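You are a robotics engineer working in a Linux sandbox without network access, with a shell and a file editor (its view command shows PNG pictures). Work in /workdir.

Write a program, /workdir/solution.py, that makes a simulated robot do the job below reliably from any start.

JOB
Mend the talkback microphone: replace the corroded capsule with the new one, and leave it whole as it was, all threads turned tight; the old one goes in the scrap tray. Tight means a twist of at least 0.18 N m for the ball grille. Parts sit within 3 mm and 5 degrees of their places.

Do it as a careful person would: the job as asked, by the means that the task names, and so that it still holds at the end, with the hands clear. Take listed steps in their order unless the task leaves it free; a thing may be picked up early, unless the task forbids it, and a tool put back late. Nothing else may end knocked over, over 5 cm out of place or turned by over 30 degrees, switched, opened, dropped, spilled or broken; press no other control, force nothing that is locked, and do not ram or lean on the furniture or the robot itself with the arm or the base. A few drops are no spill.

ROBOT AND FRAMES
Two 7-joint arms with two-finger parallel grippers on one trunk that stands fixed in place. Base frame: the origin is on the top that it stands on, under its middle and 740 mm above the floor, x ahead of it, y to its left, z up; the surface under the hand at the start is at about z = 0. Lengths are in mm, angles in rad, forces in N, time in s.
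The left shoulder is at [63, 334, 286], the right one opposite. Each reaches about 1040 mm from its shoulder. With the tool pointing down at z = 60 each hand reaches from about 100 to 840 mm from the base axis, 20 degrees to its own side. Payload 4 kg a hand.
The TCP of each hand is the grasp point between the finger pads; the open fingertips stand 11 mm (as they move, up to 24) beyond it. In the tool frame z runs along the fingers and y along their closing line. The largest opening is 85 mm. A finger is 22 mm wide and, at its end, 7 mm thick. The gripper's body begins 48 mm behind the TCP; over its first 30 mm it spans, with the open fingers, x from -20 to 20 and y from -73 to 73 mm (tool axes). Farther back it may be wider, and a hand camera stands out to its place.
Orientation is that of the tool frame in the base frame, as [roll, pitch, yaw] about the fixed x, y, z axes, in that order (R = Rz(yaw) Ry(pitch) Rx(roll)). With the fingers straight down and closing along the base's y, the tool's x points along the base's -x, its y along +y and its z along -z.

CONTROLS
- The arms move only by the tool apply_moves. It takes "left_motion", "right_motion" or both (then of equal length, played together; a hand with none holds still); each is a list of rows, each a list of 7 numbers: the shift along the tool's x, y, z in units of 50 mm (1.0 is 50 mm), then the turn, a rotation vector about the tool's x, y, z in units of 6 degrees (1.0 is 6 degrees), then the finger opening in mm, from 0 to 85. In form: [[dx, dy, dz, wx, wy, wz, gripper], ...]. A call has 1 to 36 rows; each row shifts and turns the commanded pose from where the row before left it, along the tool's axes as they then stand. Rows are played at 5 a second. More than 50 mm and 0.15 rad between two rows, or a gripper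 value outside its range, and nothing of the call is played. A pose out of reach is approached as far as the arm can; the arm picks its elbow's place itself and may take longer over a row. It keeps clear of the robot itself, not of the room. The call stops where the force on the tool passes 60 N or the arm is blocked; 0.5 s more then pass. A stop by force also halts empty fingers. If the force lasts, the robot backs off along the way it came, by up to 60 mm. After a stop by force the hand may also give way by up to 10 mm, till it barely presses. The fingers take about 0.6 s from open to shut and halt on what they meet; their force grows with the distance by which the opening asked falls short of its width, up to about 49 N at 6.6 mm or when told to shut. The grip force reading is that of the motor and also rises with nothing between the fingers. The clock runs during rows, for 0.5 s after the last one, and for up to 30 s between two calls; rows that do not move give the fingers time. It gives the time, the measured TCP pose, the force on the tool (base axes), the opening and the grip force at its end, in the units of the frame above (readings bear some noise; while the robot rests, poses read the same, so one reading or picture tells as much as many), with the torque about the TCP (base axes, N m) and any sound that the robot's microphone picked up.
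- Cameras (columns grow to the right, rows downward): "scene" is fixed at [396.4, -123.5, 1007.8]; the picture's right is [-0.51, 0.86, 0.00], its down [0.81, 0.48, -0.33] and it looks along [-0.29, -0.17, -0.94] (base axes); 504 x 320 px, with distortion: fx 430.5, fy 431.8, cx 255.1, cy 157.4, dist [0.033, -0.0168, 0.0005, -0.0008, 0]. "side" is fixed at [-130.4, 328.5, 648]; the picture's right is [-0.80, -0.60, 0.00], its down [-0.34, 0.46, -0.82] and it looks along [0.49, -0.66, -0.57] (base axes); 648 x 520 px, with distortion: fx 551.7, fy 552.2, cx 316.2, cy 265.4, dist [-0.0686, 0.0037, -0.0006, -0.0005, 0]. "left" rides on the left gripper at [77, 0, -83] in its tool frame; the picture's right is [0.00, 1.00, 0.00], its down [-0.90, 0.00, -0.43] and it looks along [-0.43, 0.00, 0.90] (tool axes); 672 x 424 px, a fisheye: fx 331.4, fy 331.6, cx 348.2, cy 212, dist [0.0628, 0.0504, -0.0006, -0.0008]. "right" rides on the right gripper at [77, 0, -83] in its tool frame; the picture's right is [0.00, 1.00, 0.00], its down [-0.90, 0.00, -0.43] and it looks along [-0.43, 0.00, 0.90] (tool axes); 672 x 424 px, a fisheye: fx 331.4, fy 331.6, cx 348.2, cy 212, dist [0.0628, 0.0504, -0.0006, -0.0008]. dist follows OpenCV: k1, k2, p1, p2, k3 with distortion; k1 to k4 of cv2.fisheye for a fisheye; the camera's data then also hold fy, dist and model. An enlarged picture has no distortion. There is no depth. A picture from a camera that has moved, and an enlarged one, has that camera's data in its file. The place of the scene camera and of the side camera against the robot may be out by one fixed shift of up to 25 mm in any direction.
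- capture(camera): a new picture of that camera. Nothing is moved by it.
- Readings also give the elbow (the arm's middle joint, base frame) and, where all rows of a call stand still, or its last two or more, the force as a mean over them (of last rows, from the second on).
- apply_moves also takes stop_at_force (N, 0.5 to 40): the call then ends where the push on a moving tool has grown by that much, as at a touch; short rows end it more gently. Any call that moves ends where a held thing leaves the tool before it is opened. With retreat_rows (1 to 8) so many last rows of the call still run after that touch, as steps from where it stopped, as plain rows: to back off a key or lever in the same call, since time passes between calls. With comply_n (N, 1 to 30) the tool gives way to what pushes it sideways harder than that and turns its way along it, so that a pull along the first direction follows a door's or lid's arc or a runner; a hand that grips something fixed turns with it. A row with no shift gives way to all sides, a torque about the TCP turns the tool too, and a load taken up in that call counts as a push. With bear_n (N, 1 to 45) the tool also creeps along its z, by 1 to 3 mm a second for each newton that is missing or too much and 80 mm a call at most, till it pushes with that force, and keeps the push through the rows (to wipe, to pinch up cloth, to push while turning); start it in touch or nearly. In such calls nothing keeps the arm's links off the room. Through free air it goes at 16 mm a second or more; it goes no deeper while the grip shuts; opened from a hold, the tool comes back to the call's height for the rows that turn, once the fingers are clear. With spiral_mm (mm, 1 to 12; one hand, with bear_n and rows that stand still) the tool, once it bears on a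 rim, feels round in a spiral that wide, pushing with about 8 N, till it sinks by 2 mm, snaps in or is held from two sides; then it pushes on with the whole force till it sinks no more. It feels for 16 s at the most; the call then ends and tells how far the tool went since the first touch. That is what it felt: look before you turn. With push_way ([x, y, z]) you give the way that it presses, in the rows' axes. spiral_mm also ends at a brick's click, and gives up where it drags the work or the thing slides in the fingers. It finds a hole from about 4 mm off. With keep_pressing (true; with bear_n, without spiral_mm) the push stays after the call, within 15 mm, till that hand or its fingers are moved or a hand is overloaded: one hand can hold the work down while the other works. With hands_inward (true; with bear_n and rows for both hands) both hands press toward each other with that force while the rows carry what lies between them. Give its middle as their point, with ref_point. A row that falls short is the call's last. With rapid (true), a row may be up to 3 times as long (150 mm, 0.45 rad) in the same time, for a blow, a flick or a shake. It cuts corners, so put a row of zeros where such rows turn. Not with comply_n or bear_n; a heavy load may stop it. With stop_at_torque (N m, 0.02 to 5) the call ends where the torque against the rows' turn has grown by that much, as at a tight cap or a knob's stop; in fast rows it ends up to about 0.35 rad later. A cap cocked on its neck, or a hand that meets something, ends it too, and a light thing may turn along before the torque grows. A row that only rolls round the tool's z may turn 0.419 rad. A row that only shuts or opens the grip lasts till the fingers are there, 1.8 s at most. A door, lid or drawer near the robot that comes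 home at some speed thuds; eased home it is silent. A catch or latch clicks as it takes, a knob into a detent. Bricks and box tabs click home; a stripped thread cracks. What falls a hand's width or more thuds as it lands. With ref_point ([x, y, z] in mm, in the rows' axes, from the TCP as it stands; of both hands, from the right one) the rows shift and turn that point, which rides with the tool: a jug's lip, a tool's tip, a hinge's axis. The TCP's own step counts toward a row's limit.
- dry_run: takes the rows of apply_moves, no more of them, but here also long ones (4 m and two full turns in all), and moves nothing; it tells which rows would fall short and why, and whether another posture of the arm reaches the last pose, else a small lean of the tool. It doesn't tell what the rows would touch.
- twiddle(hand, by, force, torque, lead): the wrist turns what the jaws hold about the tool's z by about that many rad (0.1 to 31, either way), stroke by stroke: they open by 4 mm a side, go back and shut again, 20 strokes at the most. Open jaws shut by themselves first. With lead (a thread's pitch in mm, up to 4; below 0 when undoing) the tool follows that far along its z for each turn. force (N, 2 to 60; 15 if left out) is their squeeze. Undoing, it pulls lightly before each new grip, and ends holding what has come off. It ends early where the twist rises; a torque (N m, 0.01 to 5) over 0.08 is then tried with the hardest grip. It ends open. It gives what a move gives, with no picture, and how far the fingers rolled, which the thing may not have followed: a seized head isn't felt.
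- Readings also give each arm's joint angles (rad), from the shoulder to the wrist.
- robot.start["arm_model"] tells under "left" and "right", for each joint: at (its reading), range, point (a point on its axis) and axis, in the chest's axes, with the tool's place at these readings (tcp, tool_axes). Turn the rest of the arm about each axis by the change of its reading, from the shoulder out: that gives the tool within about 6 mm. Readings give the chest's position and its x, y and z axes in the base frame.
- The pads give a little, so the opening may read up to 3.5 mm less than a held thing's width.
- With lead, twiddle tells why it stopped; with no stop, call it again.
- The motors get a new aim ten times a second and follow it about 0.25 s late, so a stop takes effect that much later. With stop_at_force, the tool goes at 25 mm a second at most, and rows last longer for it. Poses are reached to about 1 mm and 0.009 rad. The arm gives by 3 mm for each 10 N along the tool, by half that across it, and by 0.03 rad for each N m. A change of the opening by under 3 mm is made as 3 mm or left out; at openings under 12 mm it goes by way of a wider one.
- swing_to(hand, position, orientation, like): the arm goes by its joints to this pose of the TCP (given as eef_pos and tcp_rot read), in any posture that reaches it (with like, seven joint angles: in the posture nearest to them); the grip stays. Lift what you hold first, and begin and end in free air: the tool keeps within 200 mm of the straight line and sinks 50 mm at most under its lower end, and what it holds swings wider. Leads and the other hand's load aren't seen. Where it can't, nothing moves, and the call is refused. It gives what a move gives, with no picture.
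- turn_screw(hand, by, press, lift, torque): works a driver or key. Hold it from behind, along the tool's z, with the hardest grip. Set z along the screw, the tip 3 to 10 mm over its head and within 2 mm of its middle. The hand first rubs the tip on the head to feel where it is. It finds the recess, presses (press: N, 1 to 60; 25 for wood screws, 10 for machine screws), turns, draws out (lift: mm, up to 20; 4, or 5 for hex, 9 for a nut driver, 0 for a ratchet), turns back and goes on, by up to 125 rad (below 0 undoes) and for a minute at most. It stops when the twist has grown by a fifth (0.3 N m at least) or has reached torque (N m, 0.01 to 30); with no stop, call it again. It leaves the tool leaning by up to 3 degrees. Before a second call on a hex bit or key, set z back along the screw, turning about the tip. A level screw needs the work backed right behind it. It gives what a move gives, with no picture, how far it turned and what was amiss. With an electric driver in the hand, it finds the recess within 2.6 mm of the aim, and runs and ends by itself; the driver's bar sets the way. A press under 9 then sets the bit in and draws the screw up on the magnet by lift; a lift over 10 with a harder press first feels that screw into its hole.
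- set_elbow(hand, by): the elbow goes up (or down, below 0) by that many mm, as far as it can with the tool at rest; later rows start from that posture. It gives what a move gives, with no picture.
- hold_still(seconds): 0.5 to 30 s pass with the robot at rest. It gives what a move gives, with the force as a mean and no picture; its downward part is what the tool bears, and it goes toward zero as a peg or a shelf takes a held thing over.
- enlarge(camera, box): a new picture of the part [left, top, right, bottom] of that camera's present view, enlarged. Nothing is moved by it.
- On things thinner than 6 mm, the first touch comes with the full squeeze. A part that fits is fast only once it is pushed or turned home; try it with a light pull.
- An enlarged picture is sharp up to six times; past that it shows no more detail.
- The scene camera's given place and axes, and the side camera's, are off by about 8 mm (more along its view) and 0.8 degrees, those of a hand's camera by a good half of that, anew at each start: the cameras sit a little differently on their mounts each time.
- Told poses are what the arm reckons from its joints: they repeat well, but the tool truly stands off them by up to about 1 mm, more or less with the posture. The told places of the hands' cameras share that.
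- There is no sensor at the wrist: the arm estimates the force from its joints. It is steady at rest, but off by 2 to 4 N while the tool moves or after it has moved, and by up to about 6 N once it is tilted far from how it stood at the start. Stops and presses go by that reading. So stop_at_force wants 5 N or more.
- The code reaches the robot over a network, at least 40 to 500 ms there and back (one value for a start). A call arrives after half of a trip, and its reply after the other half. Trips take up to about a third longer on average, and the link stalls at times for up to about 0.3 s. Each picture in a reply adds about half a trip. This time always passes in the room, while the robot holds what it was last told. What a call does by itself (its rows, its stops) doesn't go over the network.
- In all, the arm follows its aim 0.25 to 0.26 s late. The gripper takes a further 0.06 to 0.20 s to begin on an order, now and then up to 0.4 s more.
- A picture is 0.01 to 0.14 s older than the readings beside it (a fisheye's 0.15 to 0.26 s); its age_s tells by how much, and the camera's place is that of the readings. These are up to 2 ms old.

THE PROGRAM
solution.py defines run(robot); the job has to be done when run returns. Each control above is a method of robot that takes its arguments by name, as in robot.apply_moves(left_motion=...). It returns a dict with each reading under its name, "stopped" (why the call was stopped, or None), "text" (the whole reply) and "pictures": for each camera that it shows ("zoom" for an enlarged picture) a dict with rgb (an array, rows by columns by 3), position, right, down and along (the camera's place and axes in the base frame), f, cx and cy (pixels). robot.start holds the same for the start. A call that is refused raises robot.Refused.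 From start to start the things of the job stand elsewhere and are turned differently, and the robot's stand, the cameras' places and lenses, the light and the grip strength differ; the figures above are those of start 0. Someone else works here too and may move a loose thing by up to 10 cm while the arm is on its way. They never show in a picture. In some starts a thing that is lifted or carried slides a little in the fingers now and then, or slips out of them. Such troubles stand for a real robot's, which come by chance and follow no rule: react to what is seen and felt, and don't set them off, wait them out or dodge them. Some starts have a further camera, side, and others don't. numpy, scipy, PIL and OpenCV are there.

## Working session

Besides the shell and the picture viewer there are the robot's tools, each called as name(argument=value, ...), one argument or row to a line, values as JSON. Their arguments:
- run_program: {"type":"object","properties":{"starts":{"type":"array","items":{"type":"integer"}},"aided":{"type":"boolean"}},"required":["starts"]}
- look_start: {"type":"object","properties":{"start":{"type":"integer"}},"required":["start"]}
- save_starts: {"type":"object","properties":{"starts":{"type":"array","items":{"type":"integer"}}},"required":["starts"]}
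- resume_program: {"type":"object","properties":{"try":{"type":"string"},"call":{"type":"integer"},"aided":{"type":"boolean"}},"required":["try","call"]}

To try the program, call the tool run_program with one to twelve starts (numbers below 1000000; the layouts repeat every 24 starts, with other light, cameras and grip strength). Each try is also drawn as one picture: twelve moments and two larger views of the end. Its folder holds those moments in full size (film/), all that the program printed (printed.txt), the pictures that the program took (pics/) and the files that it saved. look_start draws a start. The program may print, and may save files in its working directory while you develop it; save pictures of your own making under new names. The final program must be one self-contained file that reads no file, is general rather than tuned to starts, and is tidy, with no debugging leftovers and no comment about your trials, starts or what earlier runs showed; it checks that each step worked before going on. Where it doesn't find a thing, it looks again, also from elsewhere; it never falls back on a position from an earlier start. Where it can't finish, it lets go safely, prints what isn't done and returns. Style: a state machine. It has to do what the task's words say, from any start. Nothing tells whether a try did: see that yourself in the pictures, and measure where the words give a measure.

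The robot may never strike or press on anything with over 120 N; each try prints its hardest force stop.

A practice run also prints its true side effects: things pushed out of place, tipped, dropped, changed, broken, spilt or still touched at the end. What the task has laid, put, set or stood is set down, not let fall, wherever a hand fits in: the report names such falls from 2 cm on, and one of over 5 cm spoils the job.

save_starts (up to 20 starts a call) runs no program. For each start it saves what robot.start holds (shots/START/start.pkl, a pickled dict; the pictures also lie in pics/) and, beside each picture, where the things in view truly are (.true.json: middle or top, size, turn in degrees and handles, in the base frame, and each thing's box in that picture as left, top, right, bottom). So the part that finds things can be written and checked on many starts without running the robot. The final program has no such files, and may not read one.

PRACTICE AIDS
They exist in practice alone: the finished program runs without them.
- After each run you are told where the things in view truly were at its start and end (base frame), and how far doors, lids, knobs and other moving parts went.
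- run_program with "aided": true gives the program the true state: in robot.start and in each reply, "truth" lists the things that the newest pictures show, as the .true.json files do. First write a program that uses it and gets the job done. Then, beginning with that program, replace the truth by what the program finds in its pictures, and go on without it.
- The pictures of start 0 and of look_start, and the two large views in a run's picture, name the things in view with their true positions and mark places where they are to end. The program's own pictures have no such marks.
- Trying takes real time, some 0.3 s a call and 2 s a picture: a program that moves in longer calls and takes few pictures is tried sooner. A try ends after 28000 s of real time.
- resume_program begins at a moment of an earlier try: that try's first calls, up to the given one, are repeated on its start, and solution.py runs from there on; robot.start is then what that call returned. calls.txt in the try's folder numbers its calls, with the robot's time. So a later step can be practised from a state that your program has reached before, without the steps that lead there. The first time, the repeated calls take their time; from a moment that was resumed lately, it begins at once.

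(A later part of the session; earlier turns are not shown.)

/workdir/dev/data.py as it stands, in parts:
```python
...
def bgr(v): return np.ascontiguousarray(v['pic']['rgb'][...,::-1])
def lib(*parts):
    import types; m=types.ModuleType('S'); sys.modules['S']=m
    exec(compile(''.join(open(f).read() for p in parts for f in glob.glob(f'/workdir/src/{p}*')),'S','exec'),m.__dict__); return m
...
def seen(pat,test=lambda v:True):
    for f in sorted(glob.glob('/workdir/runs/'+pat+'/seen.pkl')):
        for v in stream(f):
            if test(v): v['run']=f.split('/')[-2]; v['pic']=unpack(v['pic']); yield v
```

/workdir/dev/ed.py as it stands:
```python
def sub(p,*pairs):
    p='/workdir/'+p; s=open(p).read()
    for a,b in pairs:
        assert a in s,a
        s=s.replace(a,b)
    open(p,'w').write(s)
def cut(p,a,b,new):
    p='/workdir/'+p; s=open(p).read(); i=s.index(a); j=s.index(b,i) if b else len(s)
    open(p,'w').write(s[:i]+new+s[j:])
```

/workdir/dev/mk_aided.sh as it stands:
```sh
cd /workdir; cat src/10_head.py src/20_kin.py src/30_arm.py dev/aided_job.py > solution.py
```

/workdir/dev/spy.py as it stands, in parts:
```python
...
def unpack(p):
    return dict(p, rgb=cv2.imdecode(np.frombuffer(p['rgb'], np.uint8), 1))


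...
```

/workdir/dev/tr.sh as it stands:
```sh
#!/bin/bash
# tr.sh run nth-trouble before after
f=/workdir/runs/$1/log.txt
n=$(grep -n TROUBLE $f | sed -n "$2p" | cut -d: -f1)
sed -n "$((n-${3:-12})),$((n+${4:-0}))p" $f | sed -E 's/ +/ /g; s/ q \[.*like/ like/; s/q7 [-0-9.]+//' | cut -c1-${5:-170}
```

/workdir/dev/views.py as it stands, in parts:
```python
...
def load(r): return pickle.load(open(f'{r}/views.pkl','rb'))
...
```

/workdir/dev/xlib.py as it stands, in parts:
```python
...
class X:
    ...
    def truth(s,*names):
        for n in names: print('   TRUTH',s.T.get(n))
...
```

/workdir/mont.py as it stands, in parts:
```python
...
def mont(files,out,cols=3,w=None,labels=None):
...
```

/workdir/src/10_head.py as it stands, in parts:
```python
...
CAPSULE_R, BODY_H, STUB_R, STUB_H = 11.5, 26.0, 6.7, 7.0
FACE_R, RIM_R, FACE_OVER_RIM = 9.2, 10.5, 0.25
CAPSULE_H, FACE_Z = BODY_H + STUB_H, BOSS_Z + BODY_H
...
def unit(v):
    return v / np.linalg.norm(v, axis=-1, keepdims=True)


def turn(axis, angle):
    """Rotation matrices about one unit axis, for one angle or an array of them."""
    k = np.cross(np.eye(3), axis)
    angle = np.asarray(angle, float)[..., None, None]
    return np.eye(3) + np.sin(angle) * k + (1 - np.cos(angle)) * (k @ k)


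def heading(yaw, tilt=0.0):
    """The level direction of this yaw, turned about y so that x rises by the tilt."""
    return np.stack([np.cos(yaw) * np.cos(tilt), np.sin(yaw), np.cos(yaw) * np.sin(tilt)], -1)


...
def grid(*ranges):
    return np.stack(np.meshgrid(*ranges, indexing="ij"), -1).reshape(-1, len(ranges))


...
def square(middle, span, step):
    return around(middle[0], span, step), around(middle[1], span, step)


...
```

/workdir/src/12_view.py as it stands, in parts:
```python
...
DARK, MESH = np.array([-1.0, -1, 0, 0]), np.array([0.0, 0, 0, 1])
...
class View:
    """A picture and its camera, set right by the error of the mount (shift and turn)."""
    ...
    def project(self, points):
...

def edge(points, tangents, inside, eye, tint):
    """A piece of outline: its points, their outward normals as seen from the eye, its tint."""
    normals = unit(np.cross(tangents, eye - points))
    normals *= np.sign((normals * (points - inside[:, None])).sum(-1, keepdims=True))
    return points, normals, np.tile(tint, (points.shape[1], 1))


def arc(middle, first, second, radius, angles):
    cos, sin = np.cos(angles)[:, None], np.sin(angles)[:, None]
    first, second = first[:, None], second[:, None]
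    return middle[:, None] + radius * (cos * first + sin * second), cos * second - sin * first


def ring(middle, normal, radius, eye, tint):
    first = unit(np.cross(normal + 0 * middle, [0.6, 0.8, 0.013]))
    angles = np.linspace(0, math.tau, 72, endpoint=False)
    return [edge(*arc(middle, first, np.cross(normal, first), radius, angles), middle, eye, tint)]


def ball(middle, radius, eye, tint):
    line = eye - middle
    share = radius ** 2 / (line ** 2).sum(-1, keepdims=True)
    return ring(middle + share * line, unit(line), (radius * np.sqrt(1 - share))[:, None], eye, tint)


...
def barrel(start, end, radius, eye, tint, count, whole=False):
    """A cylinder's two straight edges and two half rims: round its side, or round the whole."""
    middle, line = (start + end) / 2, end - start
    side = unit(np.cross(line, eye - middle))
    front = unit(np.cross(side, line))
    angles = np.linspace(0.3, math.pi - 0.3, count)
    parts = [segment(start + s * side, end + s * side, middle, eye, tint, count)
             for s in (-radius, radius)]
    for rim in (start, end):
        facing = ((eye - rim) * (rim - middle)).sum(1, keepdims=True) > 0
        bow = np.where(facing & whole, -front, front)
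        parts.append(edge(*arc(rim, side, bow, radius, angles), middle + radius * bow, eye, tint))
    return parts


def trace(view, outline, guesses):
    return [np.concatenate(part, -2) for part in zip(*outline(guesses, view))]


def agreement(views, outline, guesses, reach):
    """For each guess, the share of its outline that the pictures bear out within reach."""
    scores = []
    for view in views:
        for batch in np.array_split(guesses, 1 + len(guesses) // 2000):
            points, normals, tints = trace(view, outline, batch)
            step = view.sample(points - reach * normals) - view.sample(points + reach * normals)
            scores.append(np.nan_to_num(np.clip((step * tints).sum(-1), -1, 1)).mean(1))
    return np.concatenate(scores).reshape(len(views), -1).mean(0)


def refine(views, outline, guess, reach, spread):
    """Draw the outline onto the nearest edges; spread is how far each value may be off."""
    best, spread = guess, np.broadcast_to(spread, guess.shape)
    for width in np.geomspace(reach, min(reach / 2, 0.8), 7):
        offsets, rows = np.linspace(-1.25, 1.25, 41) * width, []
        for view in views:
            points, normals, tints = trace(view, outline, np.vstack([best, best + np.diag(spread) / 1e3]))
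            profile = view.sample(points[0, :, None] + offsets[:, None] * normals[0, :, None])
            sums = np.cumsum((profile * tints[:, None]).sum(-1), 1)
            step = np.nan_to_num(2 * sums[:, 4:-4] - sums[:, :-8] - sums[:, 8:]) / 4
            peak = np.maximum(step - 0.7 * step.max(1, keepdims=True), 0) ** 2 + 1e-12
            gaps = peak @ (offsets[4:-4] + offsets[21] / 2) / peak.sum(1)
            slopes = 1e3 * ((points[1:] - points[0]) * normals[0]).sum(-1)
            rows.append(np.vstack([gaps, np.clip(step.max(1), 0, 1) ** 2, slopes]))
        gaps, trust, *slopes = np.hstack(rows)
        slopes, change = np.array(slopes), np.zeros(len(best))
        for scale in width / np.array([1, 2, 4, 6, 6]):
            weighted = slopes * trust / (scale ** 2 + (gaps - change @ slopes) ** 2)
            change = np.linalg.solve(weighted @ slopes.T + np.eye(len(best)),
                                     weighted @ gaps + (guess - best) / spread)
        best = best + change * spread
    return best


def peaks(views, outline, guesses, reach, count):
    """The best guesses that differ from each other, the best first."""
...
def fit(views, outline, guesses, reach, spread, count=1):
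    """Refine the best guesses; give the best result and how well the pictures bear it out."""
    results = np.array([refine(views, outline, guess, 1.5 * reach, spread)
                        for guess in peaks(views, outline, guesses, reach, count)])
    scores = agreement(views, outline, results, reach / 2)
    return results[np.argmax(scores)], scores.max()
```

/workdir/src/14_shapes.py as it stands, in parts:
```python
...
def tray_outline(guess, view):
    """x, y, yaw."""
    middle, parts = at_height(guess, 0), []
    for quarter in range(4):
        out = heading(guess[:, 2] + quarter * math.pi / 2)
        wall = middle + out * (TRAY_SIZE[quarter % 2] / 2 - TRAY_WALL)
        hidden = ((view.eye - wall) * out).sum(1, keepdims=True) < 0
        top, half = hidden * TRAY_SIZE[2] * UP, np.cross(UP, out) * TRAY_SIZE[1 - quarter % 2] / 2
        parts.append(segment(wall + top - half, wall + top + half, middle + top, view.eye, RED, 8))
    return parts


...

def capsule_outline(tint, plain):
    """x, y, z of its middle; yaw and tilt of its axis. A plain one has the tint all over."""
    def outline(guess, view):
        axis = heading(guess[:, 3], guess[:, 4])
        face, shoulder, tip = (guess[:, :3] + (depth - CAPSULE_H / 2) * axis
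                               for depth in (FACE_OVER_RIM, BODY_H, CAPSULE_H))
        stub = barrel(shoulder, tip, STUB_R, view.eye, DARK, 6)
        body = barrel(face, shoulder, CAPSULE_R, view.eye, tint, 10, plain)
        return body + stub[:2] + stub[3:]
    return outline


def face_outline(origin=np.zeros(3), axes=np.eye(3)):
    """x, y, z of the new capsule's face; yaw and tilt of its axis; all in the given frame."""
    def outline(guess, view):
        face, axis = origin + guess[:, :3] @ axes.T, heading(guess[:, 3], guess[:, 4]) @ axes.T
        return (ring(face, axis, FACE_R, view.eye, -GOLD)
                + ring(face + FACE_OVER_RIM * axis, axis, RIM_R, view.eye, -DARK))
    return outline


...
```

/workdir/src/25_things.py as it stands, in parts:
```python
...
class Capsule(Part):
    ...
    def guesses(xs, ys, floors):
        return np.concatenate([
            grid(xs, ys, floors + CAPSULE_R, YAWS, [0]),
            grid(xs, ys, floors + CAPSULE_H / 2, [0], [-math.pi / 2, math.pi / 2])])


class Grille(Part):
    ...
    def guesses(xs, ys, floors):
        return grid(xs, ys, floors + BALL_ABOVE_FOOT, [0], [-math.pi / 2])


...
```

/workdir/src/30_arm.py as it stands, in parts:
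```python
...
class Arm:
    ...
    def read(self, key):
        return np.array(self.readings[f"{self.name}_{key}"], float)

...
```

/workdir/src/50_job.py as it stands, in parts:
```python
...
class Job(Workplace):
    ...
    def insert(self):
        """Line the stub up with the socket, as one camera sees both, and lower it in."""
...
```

```bash
cd /workdir && dev/tr.sh 020_start48 1 14 6; echo; dev/tr.sh 020_start62 1 16 8; echo;  dev/tr.sh 020_start57 12 62 10 130 | grep -v "rows.* 0.00 g66"
```

```text
 368.8 #230 r rows2 [0. 0. 0.] 0.00 g0 -> [185.5 -5.5 25.7] F [ 0.21 -2.11 0.66] Tz 0.06 w 22.8  
 368.8 #230 truth new capsule [191.0, -8.0, 12.0] -128.0 90
 370.5 #231 r rows6 [ -0.22 0.54 -80.03] 0.00 g0 -> [185.4 -6.1 105.9] F [ 2.5 -0.9 -0.3] Tz -0.13 w 22.8  
 370.5 #231 truth new capsule [191.0, -8.0, 92.0] -126.0 90
 370.5 #231 STATE PUT_ASIDE mic [ 254.7 -249.06 0. ]
 370.5 #231 go put_aside 756 [('r', 8.1), ('r', 8.3), ('r', 8.4)]
 375.5 #232 r swing -> [130.6 -65.9 163.3] F [ 1.5 -0.1 -0.6] Tz -0.01 w 22.8 like 0.01 
 375.5 #232 truth new capsule [141.0, -66.0, 152.0] 178.0 108
 378.8 #233 r swing -> [ 84.6 -119.1 226.1] F [ 3. 1. -1.2] Tz -0.06 w 22.8 like 0.02 
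 378.8 #233 truth new capsule [95.0, -113.0, 216.0] -146.0 115
 382.2 #234 r swing -> [-182.7 -358.1 162.3] F [1.5 0.9 0.2] Tz 0.08 w 22.8 like 0.02 
 382.2 #234 truth new capsule [-185.0, -349.0, 150.0] -68.0 106
 385.7 #235 r swing -> [ 158.1 -602.6 116.4] F [ 0.9 -0.7 -0.2] Tz 0.02 w 0.0 like 0.05 stopped (right hand): the held thing left the tool; the commanded pose is now the 
 385.7 #235 truth new capsule [94.0, -599.0, 12.0] 82.0 90
 385.7 #235 TROUBLE the right hand has lost its load
 385.7 #235 STATE RECOVER mic [ 254.7 -249.06 0. ]
 386.6 #236 l rows1 [-0.19 -0.05 -0.1 ] 0.00 g40 -> [130.1 680.2 429.8] F [ 0. -0.7 -0.6] Tz -0.17 w 39.2  
 386.6 #236 STATE INSPECT mic [ 254.7 -249.06 0. ]
 386.6 #236 go over_mic 1648 [('r', 2.8), ('r', 2.9), ('r', 2.9)]
 388.8 #237 r rows2 [0. 0. 0.] 0.00 g85 -> [ 157.3 -602.8 116.4] F [ 1.03 -0.7 -0.32] Tz 0.01 w 85.2  
 392.8 #238 r swing -> [-185.1 -392.3 164.5] F [ 0.3 -0.6 0.8] Tz 0.07 w 85.2 like 0.03 

 300.9 #194 r rows3 [ 0. 0. -1.] 0.00 g0 -> [253.9 248.5 163.4] F [ 2.49 2.24 -14.38] Tz -0.08 w 22.4  
 302.0 #195 r rows3 [ 0. 0. -1.] 0.00 g0 -> [253.9 248.5 163.4] F [ 2.52 2.84 -16.03] Tz -0.09 w 22.4  
 303.2 #196 r rows3 [ 0. 0. -1.] 0.00 g0 -> [253.9 248.5 163.4] F [ 2.6 3.36 -17.61] Tz -0.09 w 22.4  
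 304.4 #197 r rows3 [ 0. 0. -1.] 0.00 g0 -> [253.9 248.6 163.4] F [ 2.84 3.83 -19.14] Tz -0.09 w 22.4  
 304.4 #197 truth corroded capsule [255.0, 248.0, 146.0] -89.0 0
 304.4 #197 truth talkback microphone [255.0, 248.0, 68.0] -90.0 0
 305.6 #198 r rows3 [ 0. 0. -1.] 0.00 g0 -> [253.9 248.5 163.4] F [ 3.07 4.26 -20.62] Tz -0.1 w 22.4  
 306.8 #199 r rows3 [ 0. 0. -1.] 0.00 g0 -> [253.9 248.5 163.4] F [ 3.3 4.68 -22.12] Tz -0.09 w 22.4  
 308.7 #200 r rows3 [ 0. 0. -1.] 0.00 g0 -> [253. 248.5 172. ] F [ 1.54 1.45 -4.72] Tz 0.05 w 22.4  pop
 308.7 #200 truth corroded capsule [254.0, 249.0, 154.0] -89.0 0
 311.1 #201 r rows5 [ 1.25 -1.73 -62.99] 0.00 g0 -> [255.4 249.8 237.5] F [-1. 1.1 -1.9] Tz -0.1 w 22.4  
 311.1 #201 truth corroded capsule [256.0, 250.0, 220.0] -89.0 0
 312.1 #202 l rows6 [ 0.93 -0.61 -79.21] 0.00 g70 -> [254.7 293.4 35. ] F [ 0.5 -1.5 -0.4] Tz -0.67 w 70.7  stopped in row 3 (left hand): the held thing left the tool; th
 312.1 #202 truth corroded capsule [256.0, 250.0, 219.0] -89.0 0
 312.1 #202 truth talkback microphone [255.0, 249.0, 68.0] -89.0 0
 312.1 #202 truth capsule board [252.0, 449.0, 7.0] -80.0 0
 312.1 #202 TROUBLE the left arm was stopped: stopped in row 3 (left hand): the held thing left the tool; the commanded pose is now the measured one
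 312.1 #202 STATE RECOVER mic [254.37 249.85 0. ]
 312.1 #202 STATE PUT_ASIDE mic [254.37 249.85 0. ]
 312.1 #202 go put_aside 21 [('r', 9.9), ('r', 10.1), ('r', 10.8)]
 312.1 #202 go park 569 [('l', 3.2), ('l', 3.2), ('l', 3.3)]
 313.9 #203 l swing -> [242.6 338.4 45.3] F [-0.2 -0.7 -0.5] Tz -0.5 w 70.7 like 0.04 
 315.4 #204 l swing -> [221.5 424.7 74.4] F [-0.4 -1.2 0.2] Tz -0.43 w 70.7 like 0.01 
 319.1 #205 l swing -> [130. 679.6 430.3] F [-1. 0.8 0.3] Tz -0.08 w 70.7 like 0.03 
 321.7 #206 r swing -> [237.1 218.8 213.3] F [1.2 0.6 0.1] Tz 0.08 w 22.4 like 0.03 

 1184.6 #742 l rows6 [ 0.59 -0.95 -79.75] 0.00 g0 -> [170. 149.7 105. ] F [-1.1 -2.2 -0.5] Tz -0.14 w 50.7  
 1184.6 #742 truth ball grille [168.0, 152.0, 98.0] -62.0 0
 1184.6 #742 STATE COVER mic [257.68 250.3 0. ]
 1184.6 #742 go cover 382 [('l', 1.6), ('l', 1.7), ('l', 1.7)]
 1186.6 #743 l swing -> [230.8 193.5 203.6] F [-1.1 -1.2 -2.5] Tz -0.17 w 50.7 like 0.11 
 1186.6 #743 truth ball grille [229.0, 193.0, 196.0] -8.0 6
 1188.4 #744 l swing -> [259.9 252.9 231.8] F [-0.7 -1.2 -1.1] Tz -0.24 w 50.7 like 0.13 
 1188.4 #744 truth ball grille [258.0, 251.0, 225.0] 28.0 0
 1189.2 #745 l rows1 [-0.04 -0.27 0.64] -0.00 g0 -> [259.7 252.6 230.3] F [-0.6 -0.9 -1.1] Tz -0.16 w 50.7  
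 1189.2 #745 truth ball grille [258.0, 251.0, 223.0] 28.0 0
 1190.1 #746 l rows1 [ 0.41 -0.19 -0.84] 0.00 g0 -> [260.2 252.2 231.6] F [-0.6 -1.3 -1.1] Tz -0.2 w 50.7  
 1190.1 #746 truth ball grille [258.0, 250.0, 225.0] 29.0 0
 1190.9 #747 l rows1 [-0.19 0.44 0.32] 0.00 g0 -> [260.1 252.1 231.5] F [-0.4 -0.5 -1.5] Tz -0.17 w 50.7  
 1192.1 #749 fit see_base base_outline [177] [257.24 250.99] score 0.53 cpu 0.0
 1193.5 #751 fit cover grille_outline [178] [257.83 250.79 224.64 0. -1.57] score 0.62 cpu 0.0
 1196.7 #752 l rows11 [-25.56 0.58 44.87] 0.00 g0 -> [258.5 253. 179.7] F [-0.4 -0.9 -0.8] Tz 0.18 w 50.7  
 1196.7 #752 truth ball grille [257.0, 251.0, 173.0] 28.0 0
 1197.5 #753 l rows1 [-1.95 -1.34 3.31] 0.00 g0 -> [259.2 252. 176. ] F [-0.6 -0.6 -0.5] Tz 0.18 w 50.7  
 1197.5 #753 truth ball grille [257.0, 250.0, 169.0] 28.0 0
 1200.5 #754 l rows13 [-7.54 0.05 12.96] 0.00 g0 -> [260.1 251.8 166.2] F [-0.5 0.2 -0.7] Tz 0.06 w 50.7  stopped in row 12 (left 
 1200.5 #754 truth ball grille [258.0, 250.0, 159.0] 28.0 0
 1202.0 #755 l rows2 [0. 0. 0.] 0.00 g75 -> [260.1 251.8 166.1] F [-0.6 0.33 -0.94] Tz 0.07 w 75.6  
 1203.6 #756 l rows5 [ 32.68 0.63 -56.34] 0.00 g75 -> [259.1 252.7 231.2] F [-0.9 -0.1 -1.3] Tz -0.1 w 75.6  
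 1203.6 #756 STATE INSPECT mic [257.2 250.75 0. ]
 1203.6 #756 go over_mic 1704 [('l', 2.4), ('l', 2.5), ('l', 2.5)]
 1205.5 #757 l rows2 [0. 0. 0.] 0.00 g85 -> [259. 252.6 230.9] F [-1.16 -0.68 -0.89] Tz -0.12 w 85.1  
 1208.3 #758 l swing -> [248.2 256.2 224.6] F [-0.5 0.3 -0.9] Tz 0.05 w 85.1 like 0.02 
 1211.1 #759 l swing -> [257.2 250.9 235.2] F [-0.4 0. -0.8] Tz -0.08 w 85.1 like 0.02 
 1212.7 #760 l rows5 [0. 0. 0.] -1.29 g85 -> [257.7 251.2 235.2] F [ 0.1 0.2 -0.3] Tz 0.01 w 85.1  
 1213.6 #761 l rows1 [0.45 0.49 0.2 ] 0.00 g85 -> [256.7 250.2 234.9] F [-0.1 0.3 -0.8] Tz -0.03 w 85.1  
 1220.6 #768 l rows9 [0. 0. 0.] 2.56 g85 -> [256.8 250.5 234.8] F [-0.2 -1. -0.3] Tz -0.03 w 85.1  
 1221.4 #769 l rows1 [ 0. 0.48 -0.2 ] 0.00 g85 -> [256.8 250.5 234.8] F [-0.4 -0.6 -0.4] Tz -0.03 w 85.1  
 1225.3 #775 fit <genexpr> tray_outline [179] [380.88 451.97 -3.17] score 0.27 cpu 0.4
 1225.3 #775 fit <genexpr> tray_outline [182] [230.58 54.48 -1.47] score 0.86 cpu 0.4
 1225.3 #775 fit see_base base_outline [180, 183] [258.06 250.71] score 0.76 cpu 0.0
 1225.3 #775 fit measure grille_outline [181, 184] [257.32 253.56 163.88 0. -1.57] score 0.47 cpu 0.0
 1225.3 #775 STATE UNSCREW mic [258.02 250.47 0. ]
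 1229.0 #776 l rows6 [0. 0. 0.] 1.74 g85 -> [256.8 250.7 234.9] F [-0.4 -0.2 -0.6] Tz 0.06 w 85.1  
 1229.9 #777 l rows1 [ 1.53 -2.46 0.01] 0.00 g85 -> [257.6 253.5 234.8] F [-1.4 -1.1 -0.9] Tz 0.06 w 85.1  
 1233.2 #778 l rows13 [-0.37 -0.05 64.92] 0.00 g85 -> [257.6 253.1 169.8] F [-1. 0.1 1.3] Tz 0.15 w 85.1  
 1234.3 #780 fit measure grille_outline [185] [256.92 250.02 159.73 0. -1.57] score 0.83 cpu 0.0
 1235.5 #781 l rows1 [-0.02 -0.71 0.03] 0.00 g85 -> [257.2 253.7 169.7] F [-0.8 -0.9 0.3] Tz 0.12 w 85.1  
 1237.4 #782 l rows2 [0. 0. 0.] 0.00 g0 -> [259.3 250.9 170.7] F [ 0.51 -5.89 1.09] Tz 0.04 w 52.1  
 1237.4 #782 truth ball grille [258.0, 251.0, 159.0] 29.0 0
 1239.2 #783 l rows6 [-0.02 -0.02 6. ] 0.00 g0 -> [259.8 250.4 169.3] F [-3.2 -8.1 20.8] Tz -0.14 w 52.1  
 1239.2 #783 truth ball grille [258.0, 250.0, 159.0] 29.0 0
 1240.5 #784 l rows3 [ 0. 0. -0.13] -0.80 g0 -> [257. 253.9 164.5] F [-3.4 0.8 4.1] Tz -0.42 w 51.1  
 1240.5 #784 truth new capsule [257.0, 254.0, 146.0] 72.0 0
 1240.5 #784 truth ball grille [257.0, 254.0, 159.0] 49.0 0
 1240.5 #784 truth talkback microphone [257.0, 254.0, 68.0] -39.0 0
 1242.4 #785 l rows6 [ 0. -0.01 -6. ] 0.00 g0 -> [256.7 254. 169.4] F [-0.4 0.5 -2.2] Tz -0.03 w 51.1  
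 1242.4 #785 truth new capsule [257.0, 255.0, 146.0] 73.0 0
 1242.4 #785 truth ball grille [257.0, 254.0, 164.0] 50.0 0
 1242.4 #785 truth talkback microphone [257.0, 255.0, 68.0] -38.0 0
 1246.2 #786 l rows15 [ 0. 0. -0.7] -4.40 g0 -> [257.2 253.5 169.4] F [ 0. -0.5 0.5] Tz -0.02 w 51.1  
 1246.2 #786 truth ball grille [258.0, 253.0, 164.0] -57.0 0
 1248.3 #787 l rows7 [-0.01 -0.03 -5. ] 0.00 g0 -> [257.6 254.1 174.7] F [-1.03 0.24 -0.95] Tz -0.15 w 51.1  
 1248.3 #787 truth ball grille [258.0, 254.0, 169.0] -58.0 0
 1250.0 #788 l rows5 [ 1.85 2.72 -60.3 ] 0.00 g0 -> [256.6 251.2 235.7] F [-1.2 -1.1 -1.3] Tz 0.08 w 33.2  stopped in row 5 (left 
 1250.0 #788 truth new capsule [258.0, 255.0, 146.0] 73.0 0
 1250.0 #788 truth ball grille [258.0, 255.0, 159.0] -41.0 0
 1250.0 #788 truth talkback microphone [258.0, 255.0, 68.0] -38.0 0
 1250.0 #788 TROUBLE the left arm was stopped: stopped in row 5 (left hand): the held thing left the tool; the commanded pose is n
 1250.0 #788 STATE RECOVER mic [258.02 250.47 0. ]
 1250.0 #788 STATE PUT_ASIDE mic [258.02 250.47 0. ]
 1250.0 #788 go put_aside 1469 [('l', 6.9), ('l', 6.9), ('l', 6.9)]
 1251.7 #789 l swing -> [269.3 266.8 245.5] F [-2. -1.6 -1.5] Tz 0.02 w 0.0 like 0.03 
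 1251.7 #789 TROUBLE the left hand has lost its load
 1251.7 #789 STATE GIVE_UP mic [258.02 250.47 0. ]
 1251.7 #789 STATE FINISH mic [258.02 250.47 0. ]
 1251.7 #789 go park 568 [('l', 2.6), ('l', 2.6), ('l', 2.6)]
 1256.3 #790 l swing -> [456.5 519.9 693.5] F [-1.4 0.3 -1.1] Tz 0.1 w 0.0 like 0.06 
 1256.3 #790 END
```

```bash
cd /workdir && cat > dev/carry.py <<'E'
import re,glob,sys,numpy as np
for f in sorted(glob.glob('/workdir/runs/'+sys.argv[1]+'/log.txt')):
    out=[];ep={};state='';truth={}
    L=open(f).read().split('\n')
    for i,l in enumerate(L):
        m=re.match(r'\s*([\d.]+) #(\d+)\s+truth (.*?) \[(.*?)\]',l)
        if m: truth[m[3]]=np.array(eval(m[4])); continue
        m=re.match(r'\s*([\d.]+) #(\d+) STATE (\w+)',l)
        if m: state=m[3]; continue
        m=re.match(r'\s*([\d.]+) #(\d+)\s+([lr]) (swing|rows\d+ .*? g(\d+)) -> \[(.*?)\].* w ([\d.]+)',l)
        if not m: continue
        t,h,p,w=float(m[1]),m[3],np.array(m[6].split(),float),float(m[7])
        for k in L[i+1:i+5]:
            mm=re.match(r'\s*([\d.]+) #(\d+)\s+truth (.*?) \[(.*?)\]',k)
            if mm and mm[2]==m[2]: truth[mm[3]]=np.array(eval(mm[4]))
        shut=m[5]=='0' if m[5] else h in ep
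        if h in ep:
            e=ep[h]; e['path']+=np.linalg.norm(p-e['p']); e['p']=p; d=np.linalg.norm(truth[e['name']]-p)
            if e['t0'] is None and e['path']>12: e['t0']=t-1.5; e['d']=d
            if 'left the tool' in l or (shut and w<10): e['ev'].append(f"LOST@{t-(e['t0'] or t):.0f}s/{e['path']:.0f}mm z{p[2]:.0f}"); shut=False
            elif shut and e['t0'] and abs(d-e['d'])>2.5: e['ev'].append(f"slide{d-e['d']:.0f}@{t-e['t0']:.0f}s/{e['path']:.0f}"); e['d']=d
            if not shut:
                if e['t0']: out.append(f"{e['name'][:4]} {t-e['t0']:.0f}s/{e['path']:.0f}mm"+(' <'+' '.join(e['ev'])+'>' if e['ev'] else ''))
                del ep[h]
        elif shut and w>15:
            name=min((k for k in truth if 'capsule' in k and 'board' not in k or 'grille' in k),key=lambda k:np.linalg.norm(truth[k]-p)+(100 if ('grille' in k)!=(w>45) else 0))
            ep[h]=dict(name=name,p=p,path=0,t0=None,ev=[])
    print(f.split('/')[-2],'; '.join(out))
E
python dev/carry.py '02[0]*'; python dev/carry.py '018_start5'
cat > /tmp/a.py <<'E'
import sys; sys.path.insert(0,'dev')
from data import *
V=list(seen('020_start57',lambda v:v['id'] in (58,59,61,181,184,185) or v['by']=='cover'))
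V+=list(seen('020_start62',lambda v:v['by']=='confirm' and v['state']=='FETCH_OLD'))[:3]
mont([bgr(v) for v in V],'v/a.png',5,w=260,labels=[f"{v['id']} {v['by']}" for v in V])
E
python /tmp/a.py
```

```text
020_start48 ball 16s/420mm; corr 22s/417mm; new  17s/1060mm <LOST@17s/1060mm z116>
020_start50 ball 19s/505mm; corr 20s/422mm
020_start52 ball 19s/389mm; corr 21s/423mm; new  16s/274mm
020_start54 ball 18s/372mm; corr 19s/430mm; new  30s/571mm; ball 22s/346mm
020_start57 ball 2s/70mm <LOST@2s/70mm z236>; ball 17s/367mm; corr 18s/424mm <slide3@13s/408>; new  48s/774mm; new  34s/800mm <LOST@34s/800mm z112>; new  26s/855mm; ball 19s/345mm; ball 9s/80mm <LOST@9s/80mm z236>
020_start59 ball 16s/378mm; corr 21s/434mm
020_start62 ball 17s/364mm; corr 27s/364mm; new  27s/460mm; ball 51s/457mm
020_start64 ball 16s/385mm; corr 19s/424mm
020_start66 ball 16s/371mm; corr 19s/423mm; new  27s/491mm; ball 18s/362mm
020_start67 ball 17s/390mm; corr 19s/426mm; new  13s/267mm
020_start69 ball 17s/390mm; corr 19s/416mm
020_start70 ball 15s/383mm; corr 19s/429mm; new  15s/304mm
018_start5 ball 16s/387mm; corr 19s/423mm; new  28s/543mm; ball 20s/401mm
```

View /workdir/v/a.png

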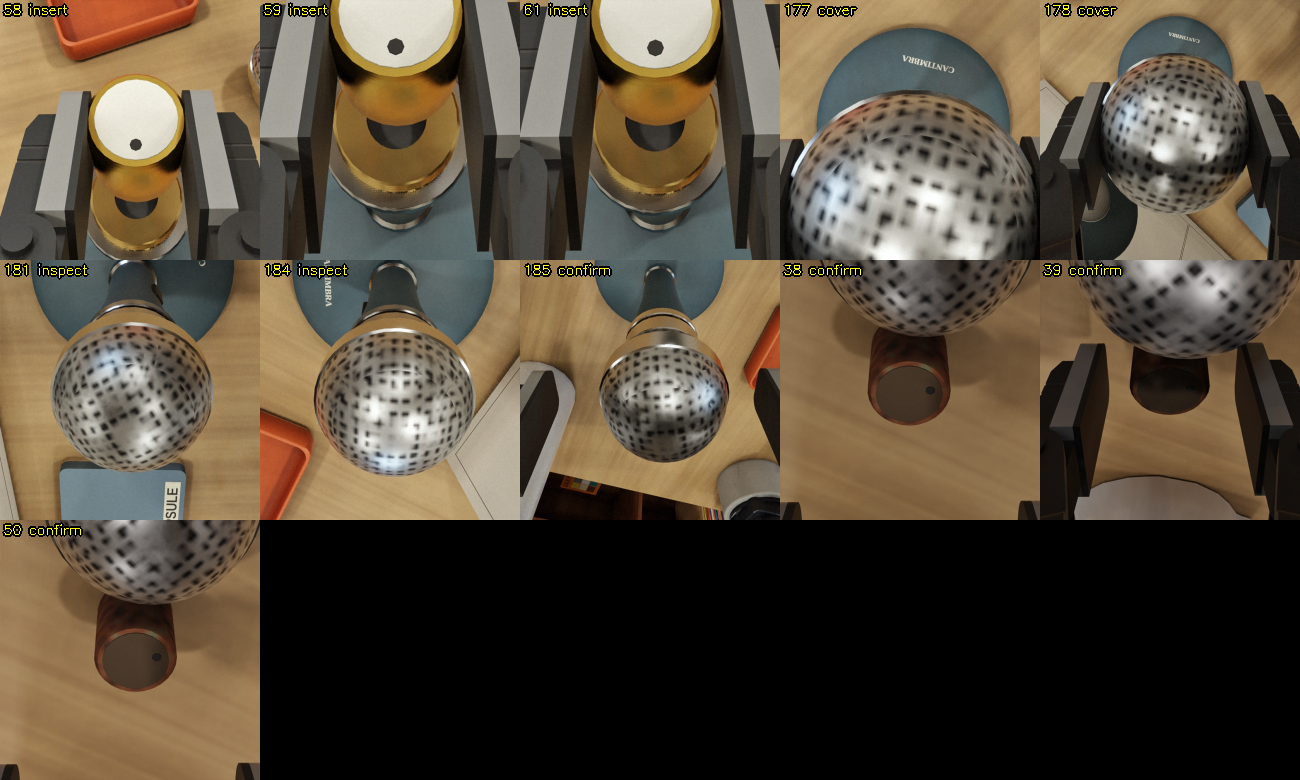

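```bash
cd /workdir && cp -r src dev/src_bak2 && cat dev/ed.py && cat > /tmp/e.py <<'E'
import sys; sys.path.insert(0,'dev')
from ed import *
sub('src/12_view.py',
('''def edge(points, tangents, inside, eye, tint):
    """A piece of outline: its points, their outward normals as seen from the eye, its tint."""
    normals = unit(np.cross(tangents, eye - points))
    normals *= np.sign((normals * (points - inside[:, None])).sum(-1, keepdims=True))
    return points, normals, np.tile(tint, (points.shape[1], 1))
''','''def edge(points, tangents, inside, eye, tint):
    """A piece of outline: its points, their outward normals as seen from the eye, their tints."""
    normals = unit(np.cross(tangents, eye - points))
    normals *= np.sign(dot(normals, points - inside[:, None]))
    return points, normals, np.broadcast_to(tint, (*points.shape[:2], 4))


def where_seen(parts, seen):
    """The pieces without a tint at the points that are hidden."""
    return [(points, normals, tints * seen(points)) for points, normals, tints in parts]
'''),
('''def ring(middle, normal, radius, eye, tint):
    first = unit(np.cross(normal + 0 * middle, [0.6, 0.8, 0.013]))
    angles = np.linspace(0, math.tau, 72, endpoint=False)
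    return [edge(*arc(middle, first, np.cross(normal, first), radius, angles), middle, eye, tint)]
''','''def ring(middle, normal, radius, eye, tint, count=72, aside=0.0):
    """A circle with the tint within it or, given a way aside, on that side of it."""
    first = unit(np.cross(normal + 0 * middle, [0.6, 0.8, 0.013]))
    circle = arc(middle, first, np.cross(normal, first), radius, np.arange(count) * math.tau / count)
    return [edge(*circle, middle + 1000 * aside, eye, tint)]
'''),
('''    share = radius ** 2 / (line ** 2).sum(-1, keepdims=True)''','''    share = radius ** 2 / dot(line, line)'''),
('''        facing = ((eye - rim) * (rim - middle)).sum(1, keepdims=True) > 0
''','''        facing = dot(eye - rim, rim - middle) > 0
'''),
('''            scores.append(np.nan_to_num(np.clip((step * tints).sum(-1), -1, 1)).mean(1))''',
'''            votes = np.nan_to_num(np.clip((step * tints).sum(-1), -1, 1))
            scores.append(votes.sum(1) / tints.any(-1).sum(1))'''),
('(profile * tints[:, None])','(profile * tints[0, :, None])'),
('def trace(view, outline, guesses):\n    return [np.concatenate(part, -2)','def trace(view, outline, guesses):\n    return [np.concatenate(part, 1)'))
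sub('src/10_head.py',('''def turn(axis, angle):''','''def dot(a, b):
    return (a * b).sum(-1, keepdims=True)


def turn(axis, angle):'''))
cut('src/14_shapes.py','def capsule_outline','def face_outline','''def capsule_outline(tint, face_tint, plain):
    """x, y, z of its middle; yaw and tilt of its axis. A plain one has the tint all over."""
    def outline(guess, view):
        axis, eye = heading(guess[:, 3], guess[:, 4]), view.eye
        face, shoulder, tip = (guess[:, :3] + (depth - CAPSULE_H / 2) * axis
                               for depth in (FACE_OVER_RIM, BODY_H, CAPSULE_H))

        def past_body(points):
            sight, out = eye - points, points - shoulder[:, None]
            rise = np.minimum(dot(sight, axis[:, None]), -1e-6)
            crossing = out - sight * dot(out, axis[:, None]) / rise
            return dot(crossing, crossing) > (CAPSULE_R + 1) ** 2

        stub = barrel(shoulder, tip, STUB_R, eye, DARK, 6)
        return (barrel(face, shoulder, CAPSULE_R, eye, tint, 10, plain)
                + where_seen(stub[:2] + stub[3:], past_body)
                + where_seen(ring(face, axis, FACE_R, eye, face_tint, 24),
                             lambda points: dot(unit(points - eye), axis[:, None]) > 0.25))
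    return outline


''')
sub('src/14_shapes.py',("hidden = ((view.eye - wall) * out).sum(1, keepdims=True) < 0","hidden = dot(view.eye - wall, out) < 0"))
E
python /tmp/e.py; cat > dev/t_caps.py <<'E'
import sys,pickle,os; sys.path.insert(0,'/workdir/dev')
from data import *
import math
S=lib(10,12,14,20,25)
def dataset():
    if os.path.exists('/tmp/caps.pkl'): return pickle.load(open('/tmp/caps.pkl','rb'))
    D=[];keys=set()
    for v in seen('0[12][08]_*',lambda v:v['kind']=='enlarge' and v['by'] in('confirm','study') and v['state'] in('FETCH_NEW','FETCH_OLD')):
        name='new capsule' if v['state']=='FETCH_NEW' else 'corroded capsule'
        t=v['truth'].get(name)
        if not t: continue
        key=(v['run'],name,tuple(t['centre']),tuple(np.round(v['pos']/15)),tuple(np.round(v['rot'][:,0]*3)))
        if key in keys: continue
        keys.add(key); p=dict(v['pic']); p['rgb']=cv2.imencode('.png',p['rgb'])[1].tobytes()
        D.append(dict(v,pic=p,name=name,t=t))
    pickle.dump(D,open('/tmp/caps.pkl','wb')); return D
def truths(t):
    c=np.array(t['centre'],float)
    if 45<t['tilt']<135: return np.array([[*c,a,0] for a in np.radians(t['yaw']+np.arange(0,360,90))])
    return np.array([[*c,0,-math.pi/2 if t['tilt']<45 else math.pi/2]])
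if __name__=='__main__':
    D=dataset(); print(len(D))
    from collections import Counter
    print(Counter((d['name'],d['by'],d['t']['tilt']//45) for d in D))
E
python dev/t_caps.py
```

```text
def sub(p,*pairs):
    p='/workdir/'+p; s=open(p).read()
    for a,b in pairs:
        assert a in s,a
        s=s.replace(a,b)
    open(p,'w').write(s)
def cut(p,a,b,new):
    p='/workdir/'+p; s=open(p).read(); i=s.index(a); j=s.index(b,i) if b else len(s)
    open(p,'w').write(s[:i]+new+s[j:])
363
Counter({('corroded capsule', 'study', 0): 181, ('new capsule', 'study', 2): 122, ('new capsule', 'confirm', 2): 53, ('corroded capsule', 'confirm', 0): 5, ('corroded capsule', 'study', 2): 2})
```

```bash
cd /workdir && cat > /tmp/a.py <<'E'
import sys; sys.path.insert(0,'dev')
from t_caps import *
D=dataset(); rng=np.random.default_rng(0)
D=[d for d in D if not d['run'].startswith('018_start13') or rng.random()<.15]
R={}
for d in D:
    view=S.View(unpack(d['pic']),d['mount']); new=d['name'][0]=='n'
    variants={'gold':S.capsule_outline(S.GOLD,-S.GOLD,False),'gold+dark':S.capsule_outline(S.GOLD,-S.GOLD*.6-S.DARK*.7,False)} if new else {'rust':S.capsule_outline(S.RUST,-S.RED,True),'rust2':S.capsule_outline(S.RUST,-2*S.RED,True),'rust3':S.capsule_outline(S.RUST,-2*S.RED-S.DARK,True)}
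    T=truths(d['t']); u,w=view.project(T[0,:3])
    present=100<u<570 and 100<w<570
    for k,o in variants.items():
        if present:
            G=np.concatenate([S.grid(*S.square(t,3,1.5),*t[2:,None]) for t in T])
            p,s=S.fit([view],o,G,2.0,S.Capsule.SPREAD,1); R.setdefault((d['name'][:3],d['by'],k,'true'),[]).append((s,d['run'][-2:],d['id'],np.linalg.norm(p[:2]-T[0,:2])))
            if d['by']=='confirm':
                for off in ((28,0),(-28,0),(0,28),(0,-28),(18,0),(0,18)):
                    q=p.copy(); q[:2]+=np.array(off)@S.turn(S.UP,p[3])[:2,:2].T
                    p2,s2=S.fit([view],o,S.grid(*S.square(q,6,1.5),*q[2:,None]),2.0,S.Capsule.SPREAD,2)
                    if np.linalg.norm(p2[:2]-p[:2])>4: R.setdefault((d['name'][:3],d['by'],k,'false%d'%max(map(abs,off))),[]).append((s2,d['run'][-2:],d['id'],0))
        elif d['by']=='study':
            ray=view.axes[2]; c=view.eye-ray*(view.eye[2]-12)/ray[2]
            p,s=S.fit([view],o,S.Capsule.guesses(*S.square(c,24,2),np.array([0.,14])),2.0,S.Capsule.SPREAD,2); R.setdefault((d['name'][:3],d['by'],k,'absent'),[]).append((s,d['run'][-2:],d['id'],0))
for k in sorted(R):
    r=sorted(R[k]); s=np.array([x[0] for x in r]); print(k,len(s),np.percentile(s,[0,10,50,90,100]),'err',round(max(x[3] for x in r),1),[x[1:3] for x in (r[:3] if k[3]=='true' else r[-3:])])
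E
time python /tmp/a.py
```

```text
('cor', 'confirm', 'rust', 'false18') 10 [0.05 0.06 0.17 0.25 0.29] err 0 [('62', 63), ('62', 38), ('62', 50)]
('cor', 'confirm', 'rust', 'false28') 20 [0.03 0.05 0.11 0.24 0.27] err 0 [('62', 39), ('62', 62), ('62', 63)]
('cor', 'confirm', 'rust', 'true') 5 [0.47 0.51 0.79 0.83 0.86] err 1.3 [('62', 63), ('62', 39), ('62', 50)]
('cor', 'confirm', 'rust2', 'false18') 10 [-0.01  0.05  0.17  0.2   0.22] err 0 [('62', 39), ('62', 50), ('62', 62)]
('cor', 'confirm', 'rust2', 'false28') 20 [0.03 0.03 0.11 0.23 0.3 ] err 0 [('62', 63), ('62', 39), ('62', 63)]
('cor', 'confirm', 'rust2', 'true') 5 [0.61 0.64 0.8  0.91 0.94] err 1.3 [('62', 63), ('62', 39), ('62', 38)]
('cor', 'confirm', 'rust3', 'false18') 10 [0.11 0.13 0.21 0.28 0.29] err 0 [('62', 38), ('62', 50), ('62', 63)]
('cor', 'confirm', 'rust3', 'false28') 20 [0.02 0.05 0.12 0.22 0.35] err 0 [('62', 39), ('62', 63), ('62', 63)]
('cor', 'confirm', 'rust3', 'true') 5 [0.59 0.62 0.9  0.92 0.94] err 1.3 [('62', 63), ('62', 39), ('62', 38)]
('cor', 'study', 'rust', 'absent') 25 [0.   0.   0.02 0.19 0.26] err 0 [('13', 462), ('13', 244), ('13', 212)]
('cor', 'study', 'rust', 'true') 31 [0.76 0.81 0.87 0.88 0.89] err 2.2 [('48', 30), ('54', 30), ('48', 32)]
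('cor', 'study', 'rust2', 'absent') 25 [0.   0.   0.02 0.19 0.26] err 0 [('13', 462), ('13', 244), ('13', 212)]
('cor', 'study', 'rust2', 'true') 31 [0.76 0.9  0.95 0.97 0.98] err 2.1 [('48', 30), ('48', 32), ('54', 30)]
('cor', 'study', 'rust3', 'absent') 25 [0.   0.   0.02 0.18 0.26] err 0 [('13', 462), ('13', 244), ('13', 212)]
('cor', 'study', 'rust3', 'true') 31 [0.76 0.87 0.92 0.96 0.97] err 2.2 [('48', 30), ('48', 32), ('54', 30)]
('new', 'confirm', 'gold', 'false18') 99 [0.08 0.14 0.23 0.34 0.49] err 0 [('48', 130), ('67', 44), ('70', 44)]
('new', 'confirm', 'gold', 'false28') 204 [-0.01  0.02  0.11  0.22  0.32] err 0 [('48', 56), ('57', 88), ('57', 57)]
('new', 'confirm', 'gold', 'true') 51 [0.57 0.65 0.77 0.94 0.96] err 2.2 [('54', 44), ('52', 56), ('50', 56)]
('new', 'confirm', 'gold+dark', 'false18') 97 [0.06 0.11 0.24 0.34 0.49] err 0 [('67', 44), ('48', 56), ('70', 44)]
('new', 'confirm', 'gold+dark', 'false28') 204 [-0.06  0.02  0.1   0.22  0.43] err 0 [('57', 111), ('57', 57), ('48', 56)]
('new', 'confirm', 'gold+dark', 'true') 51 [0.57 0.64 0.76 0.91 0.96] err 2.2 [('52', 56), ('50', 56), ('48', 44)]
('new', 'study', 'gold', 'absent') 30 [0.   0.04 0.24 0.31 0.36] err 0 [('57', 152), ('48', 113), ('48', 111)]
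('new', 'study', 'gold', 'true') 92 [0.81 0.85 0.94 0.98 1.  ] err 2.6 [('70', 40), ('57', 55), ('62', 71)]
('new', 'study', 'gold+dark', 'absent') 30 [0.   0.04 0.19 0.31 0.36] err 0 [('57', 152), ('48', 113), ('48', 111)]
('new', 'study', 'gold+dark', 'true') 92 [0.81 0.85 0.94 0.98 1.  ] err 2.6 [('70', 40), ('57', 55), ('62', 71)]
real	1m34.279s
user	1m36.074s
sys	0m2.893s
```

```bash
cd /workdir && cat > /tmp/a.py <<'E'
import sys; sys.path.insert(0,'dev')
from data import *
S=lib(10,12,14,20,25); from S import *
V=[S.View(v['pic'],v['mount']) for v in seen('019_start5',lambda v:v['kind']=='enlarge')]
def outline(g,view):
    m,ax,eye=g[:,:3],heading(g[:,3],g[:,4]),view.eye
    R,BR,B1,B2,NR,NZ,FZ,MR=(g[:,i,None] for i in range(5,13))
    def facing(P): return dot(unit(P-m[:,None]),unit(eye-P))>0.3
    def clear(P): 
        z=dot(P-m[:,None],ax[:,None]); return (abs(z)>7)&(z<15)
    parts=where_seen(ball(m,R,eye,MESH),clear)
    for z,r,side in ((B1,BR,-1),(B2,BR,1),(NZ,NR,-1)):
        parts+=where_seen(ring(m+z*ax,ax,r[:,None],eye,MESH,36,side*ax),facing)
    parts+=where_seen(ring(m+FZ*ax,ax,MR[:,None],eye,DARK,36),lambda P:dot(unit(eye-P),ax[:,None])>.15)
    return parts
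best=None
for yaw in np.radians([-7,173]):
    g=np.array([131,372,26.5,yaw,0,26,26.5,-5,5,17.5,19,29,15.])
    G=grid(*square(g,4,1),*g[2:,None]); p=peaks(V,outline,G,2,1)[0]
    p=refine(V,outline,p,3,[5,5,1,.2,.2,2,1,2,2,2,2,.01,2]); s=agreement(V,outline,p[None],1.)[0]; print(p,s)
    if best is None or s>best[0]: best=s,p
def draw2(view,outline,p):
    im=np.ascontiguousarray(view.picture['rgb'][...,::-1]); P,N,T=(a[0] for a in trace(view,outline,p[None])); u,w=view.project(P[T.any(-1)])
    for a,b in zip(u,w): cv2.circle(im,(int(a*16),int(b*16)),28,(0,255,0),-1,cv2.LINE_AA,4)
    return im
ims=[draw2(v,outline,best[1]) for v in V]+[cv2.cvtColor(np.uint8(np.clip((v.colours[...,3]+4.6)*70,0,255)),cv2.COLOR_GRAY2BGR) for v in V]
mont([i[180:560,120:600].copy() for i in ims],'v/a.png',2,w=480)
E
python /tmp/a.py
```

```text
[129.14 373.23  25.84  -0.12  -0.01  27.15  26.    -5.2    3.1   19.28  18.83  29.    15.61] 0.8640533963076346
[128.08 373.13  25.31   3.03   0.    26.38  26.46  -4.29   3.98  17.95  21.66  29.    15.  ] 0.6865084963616128
```

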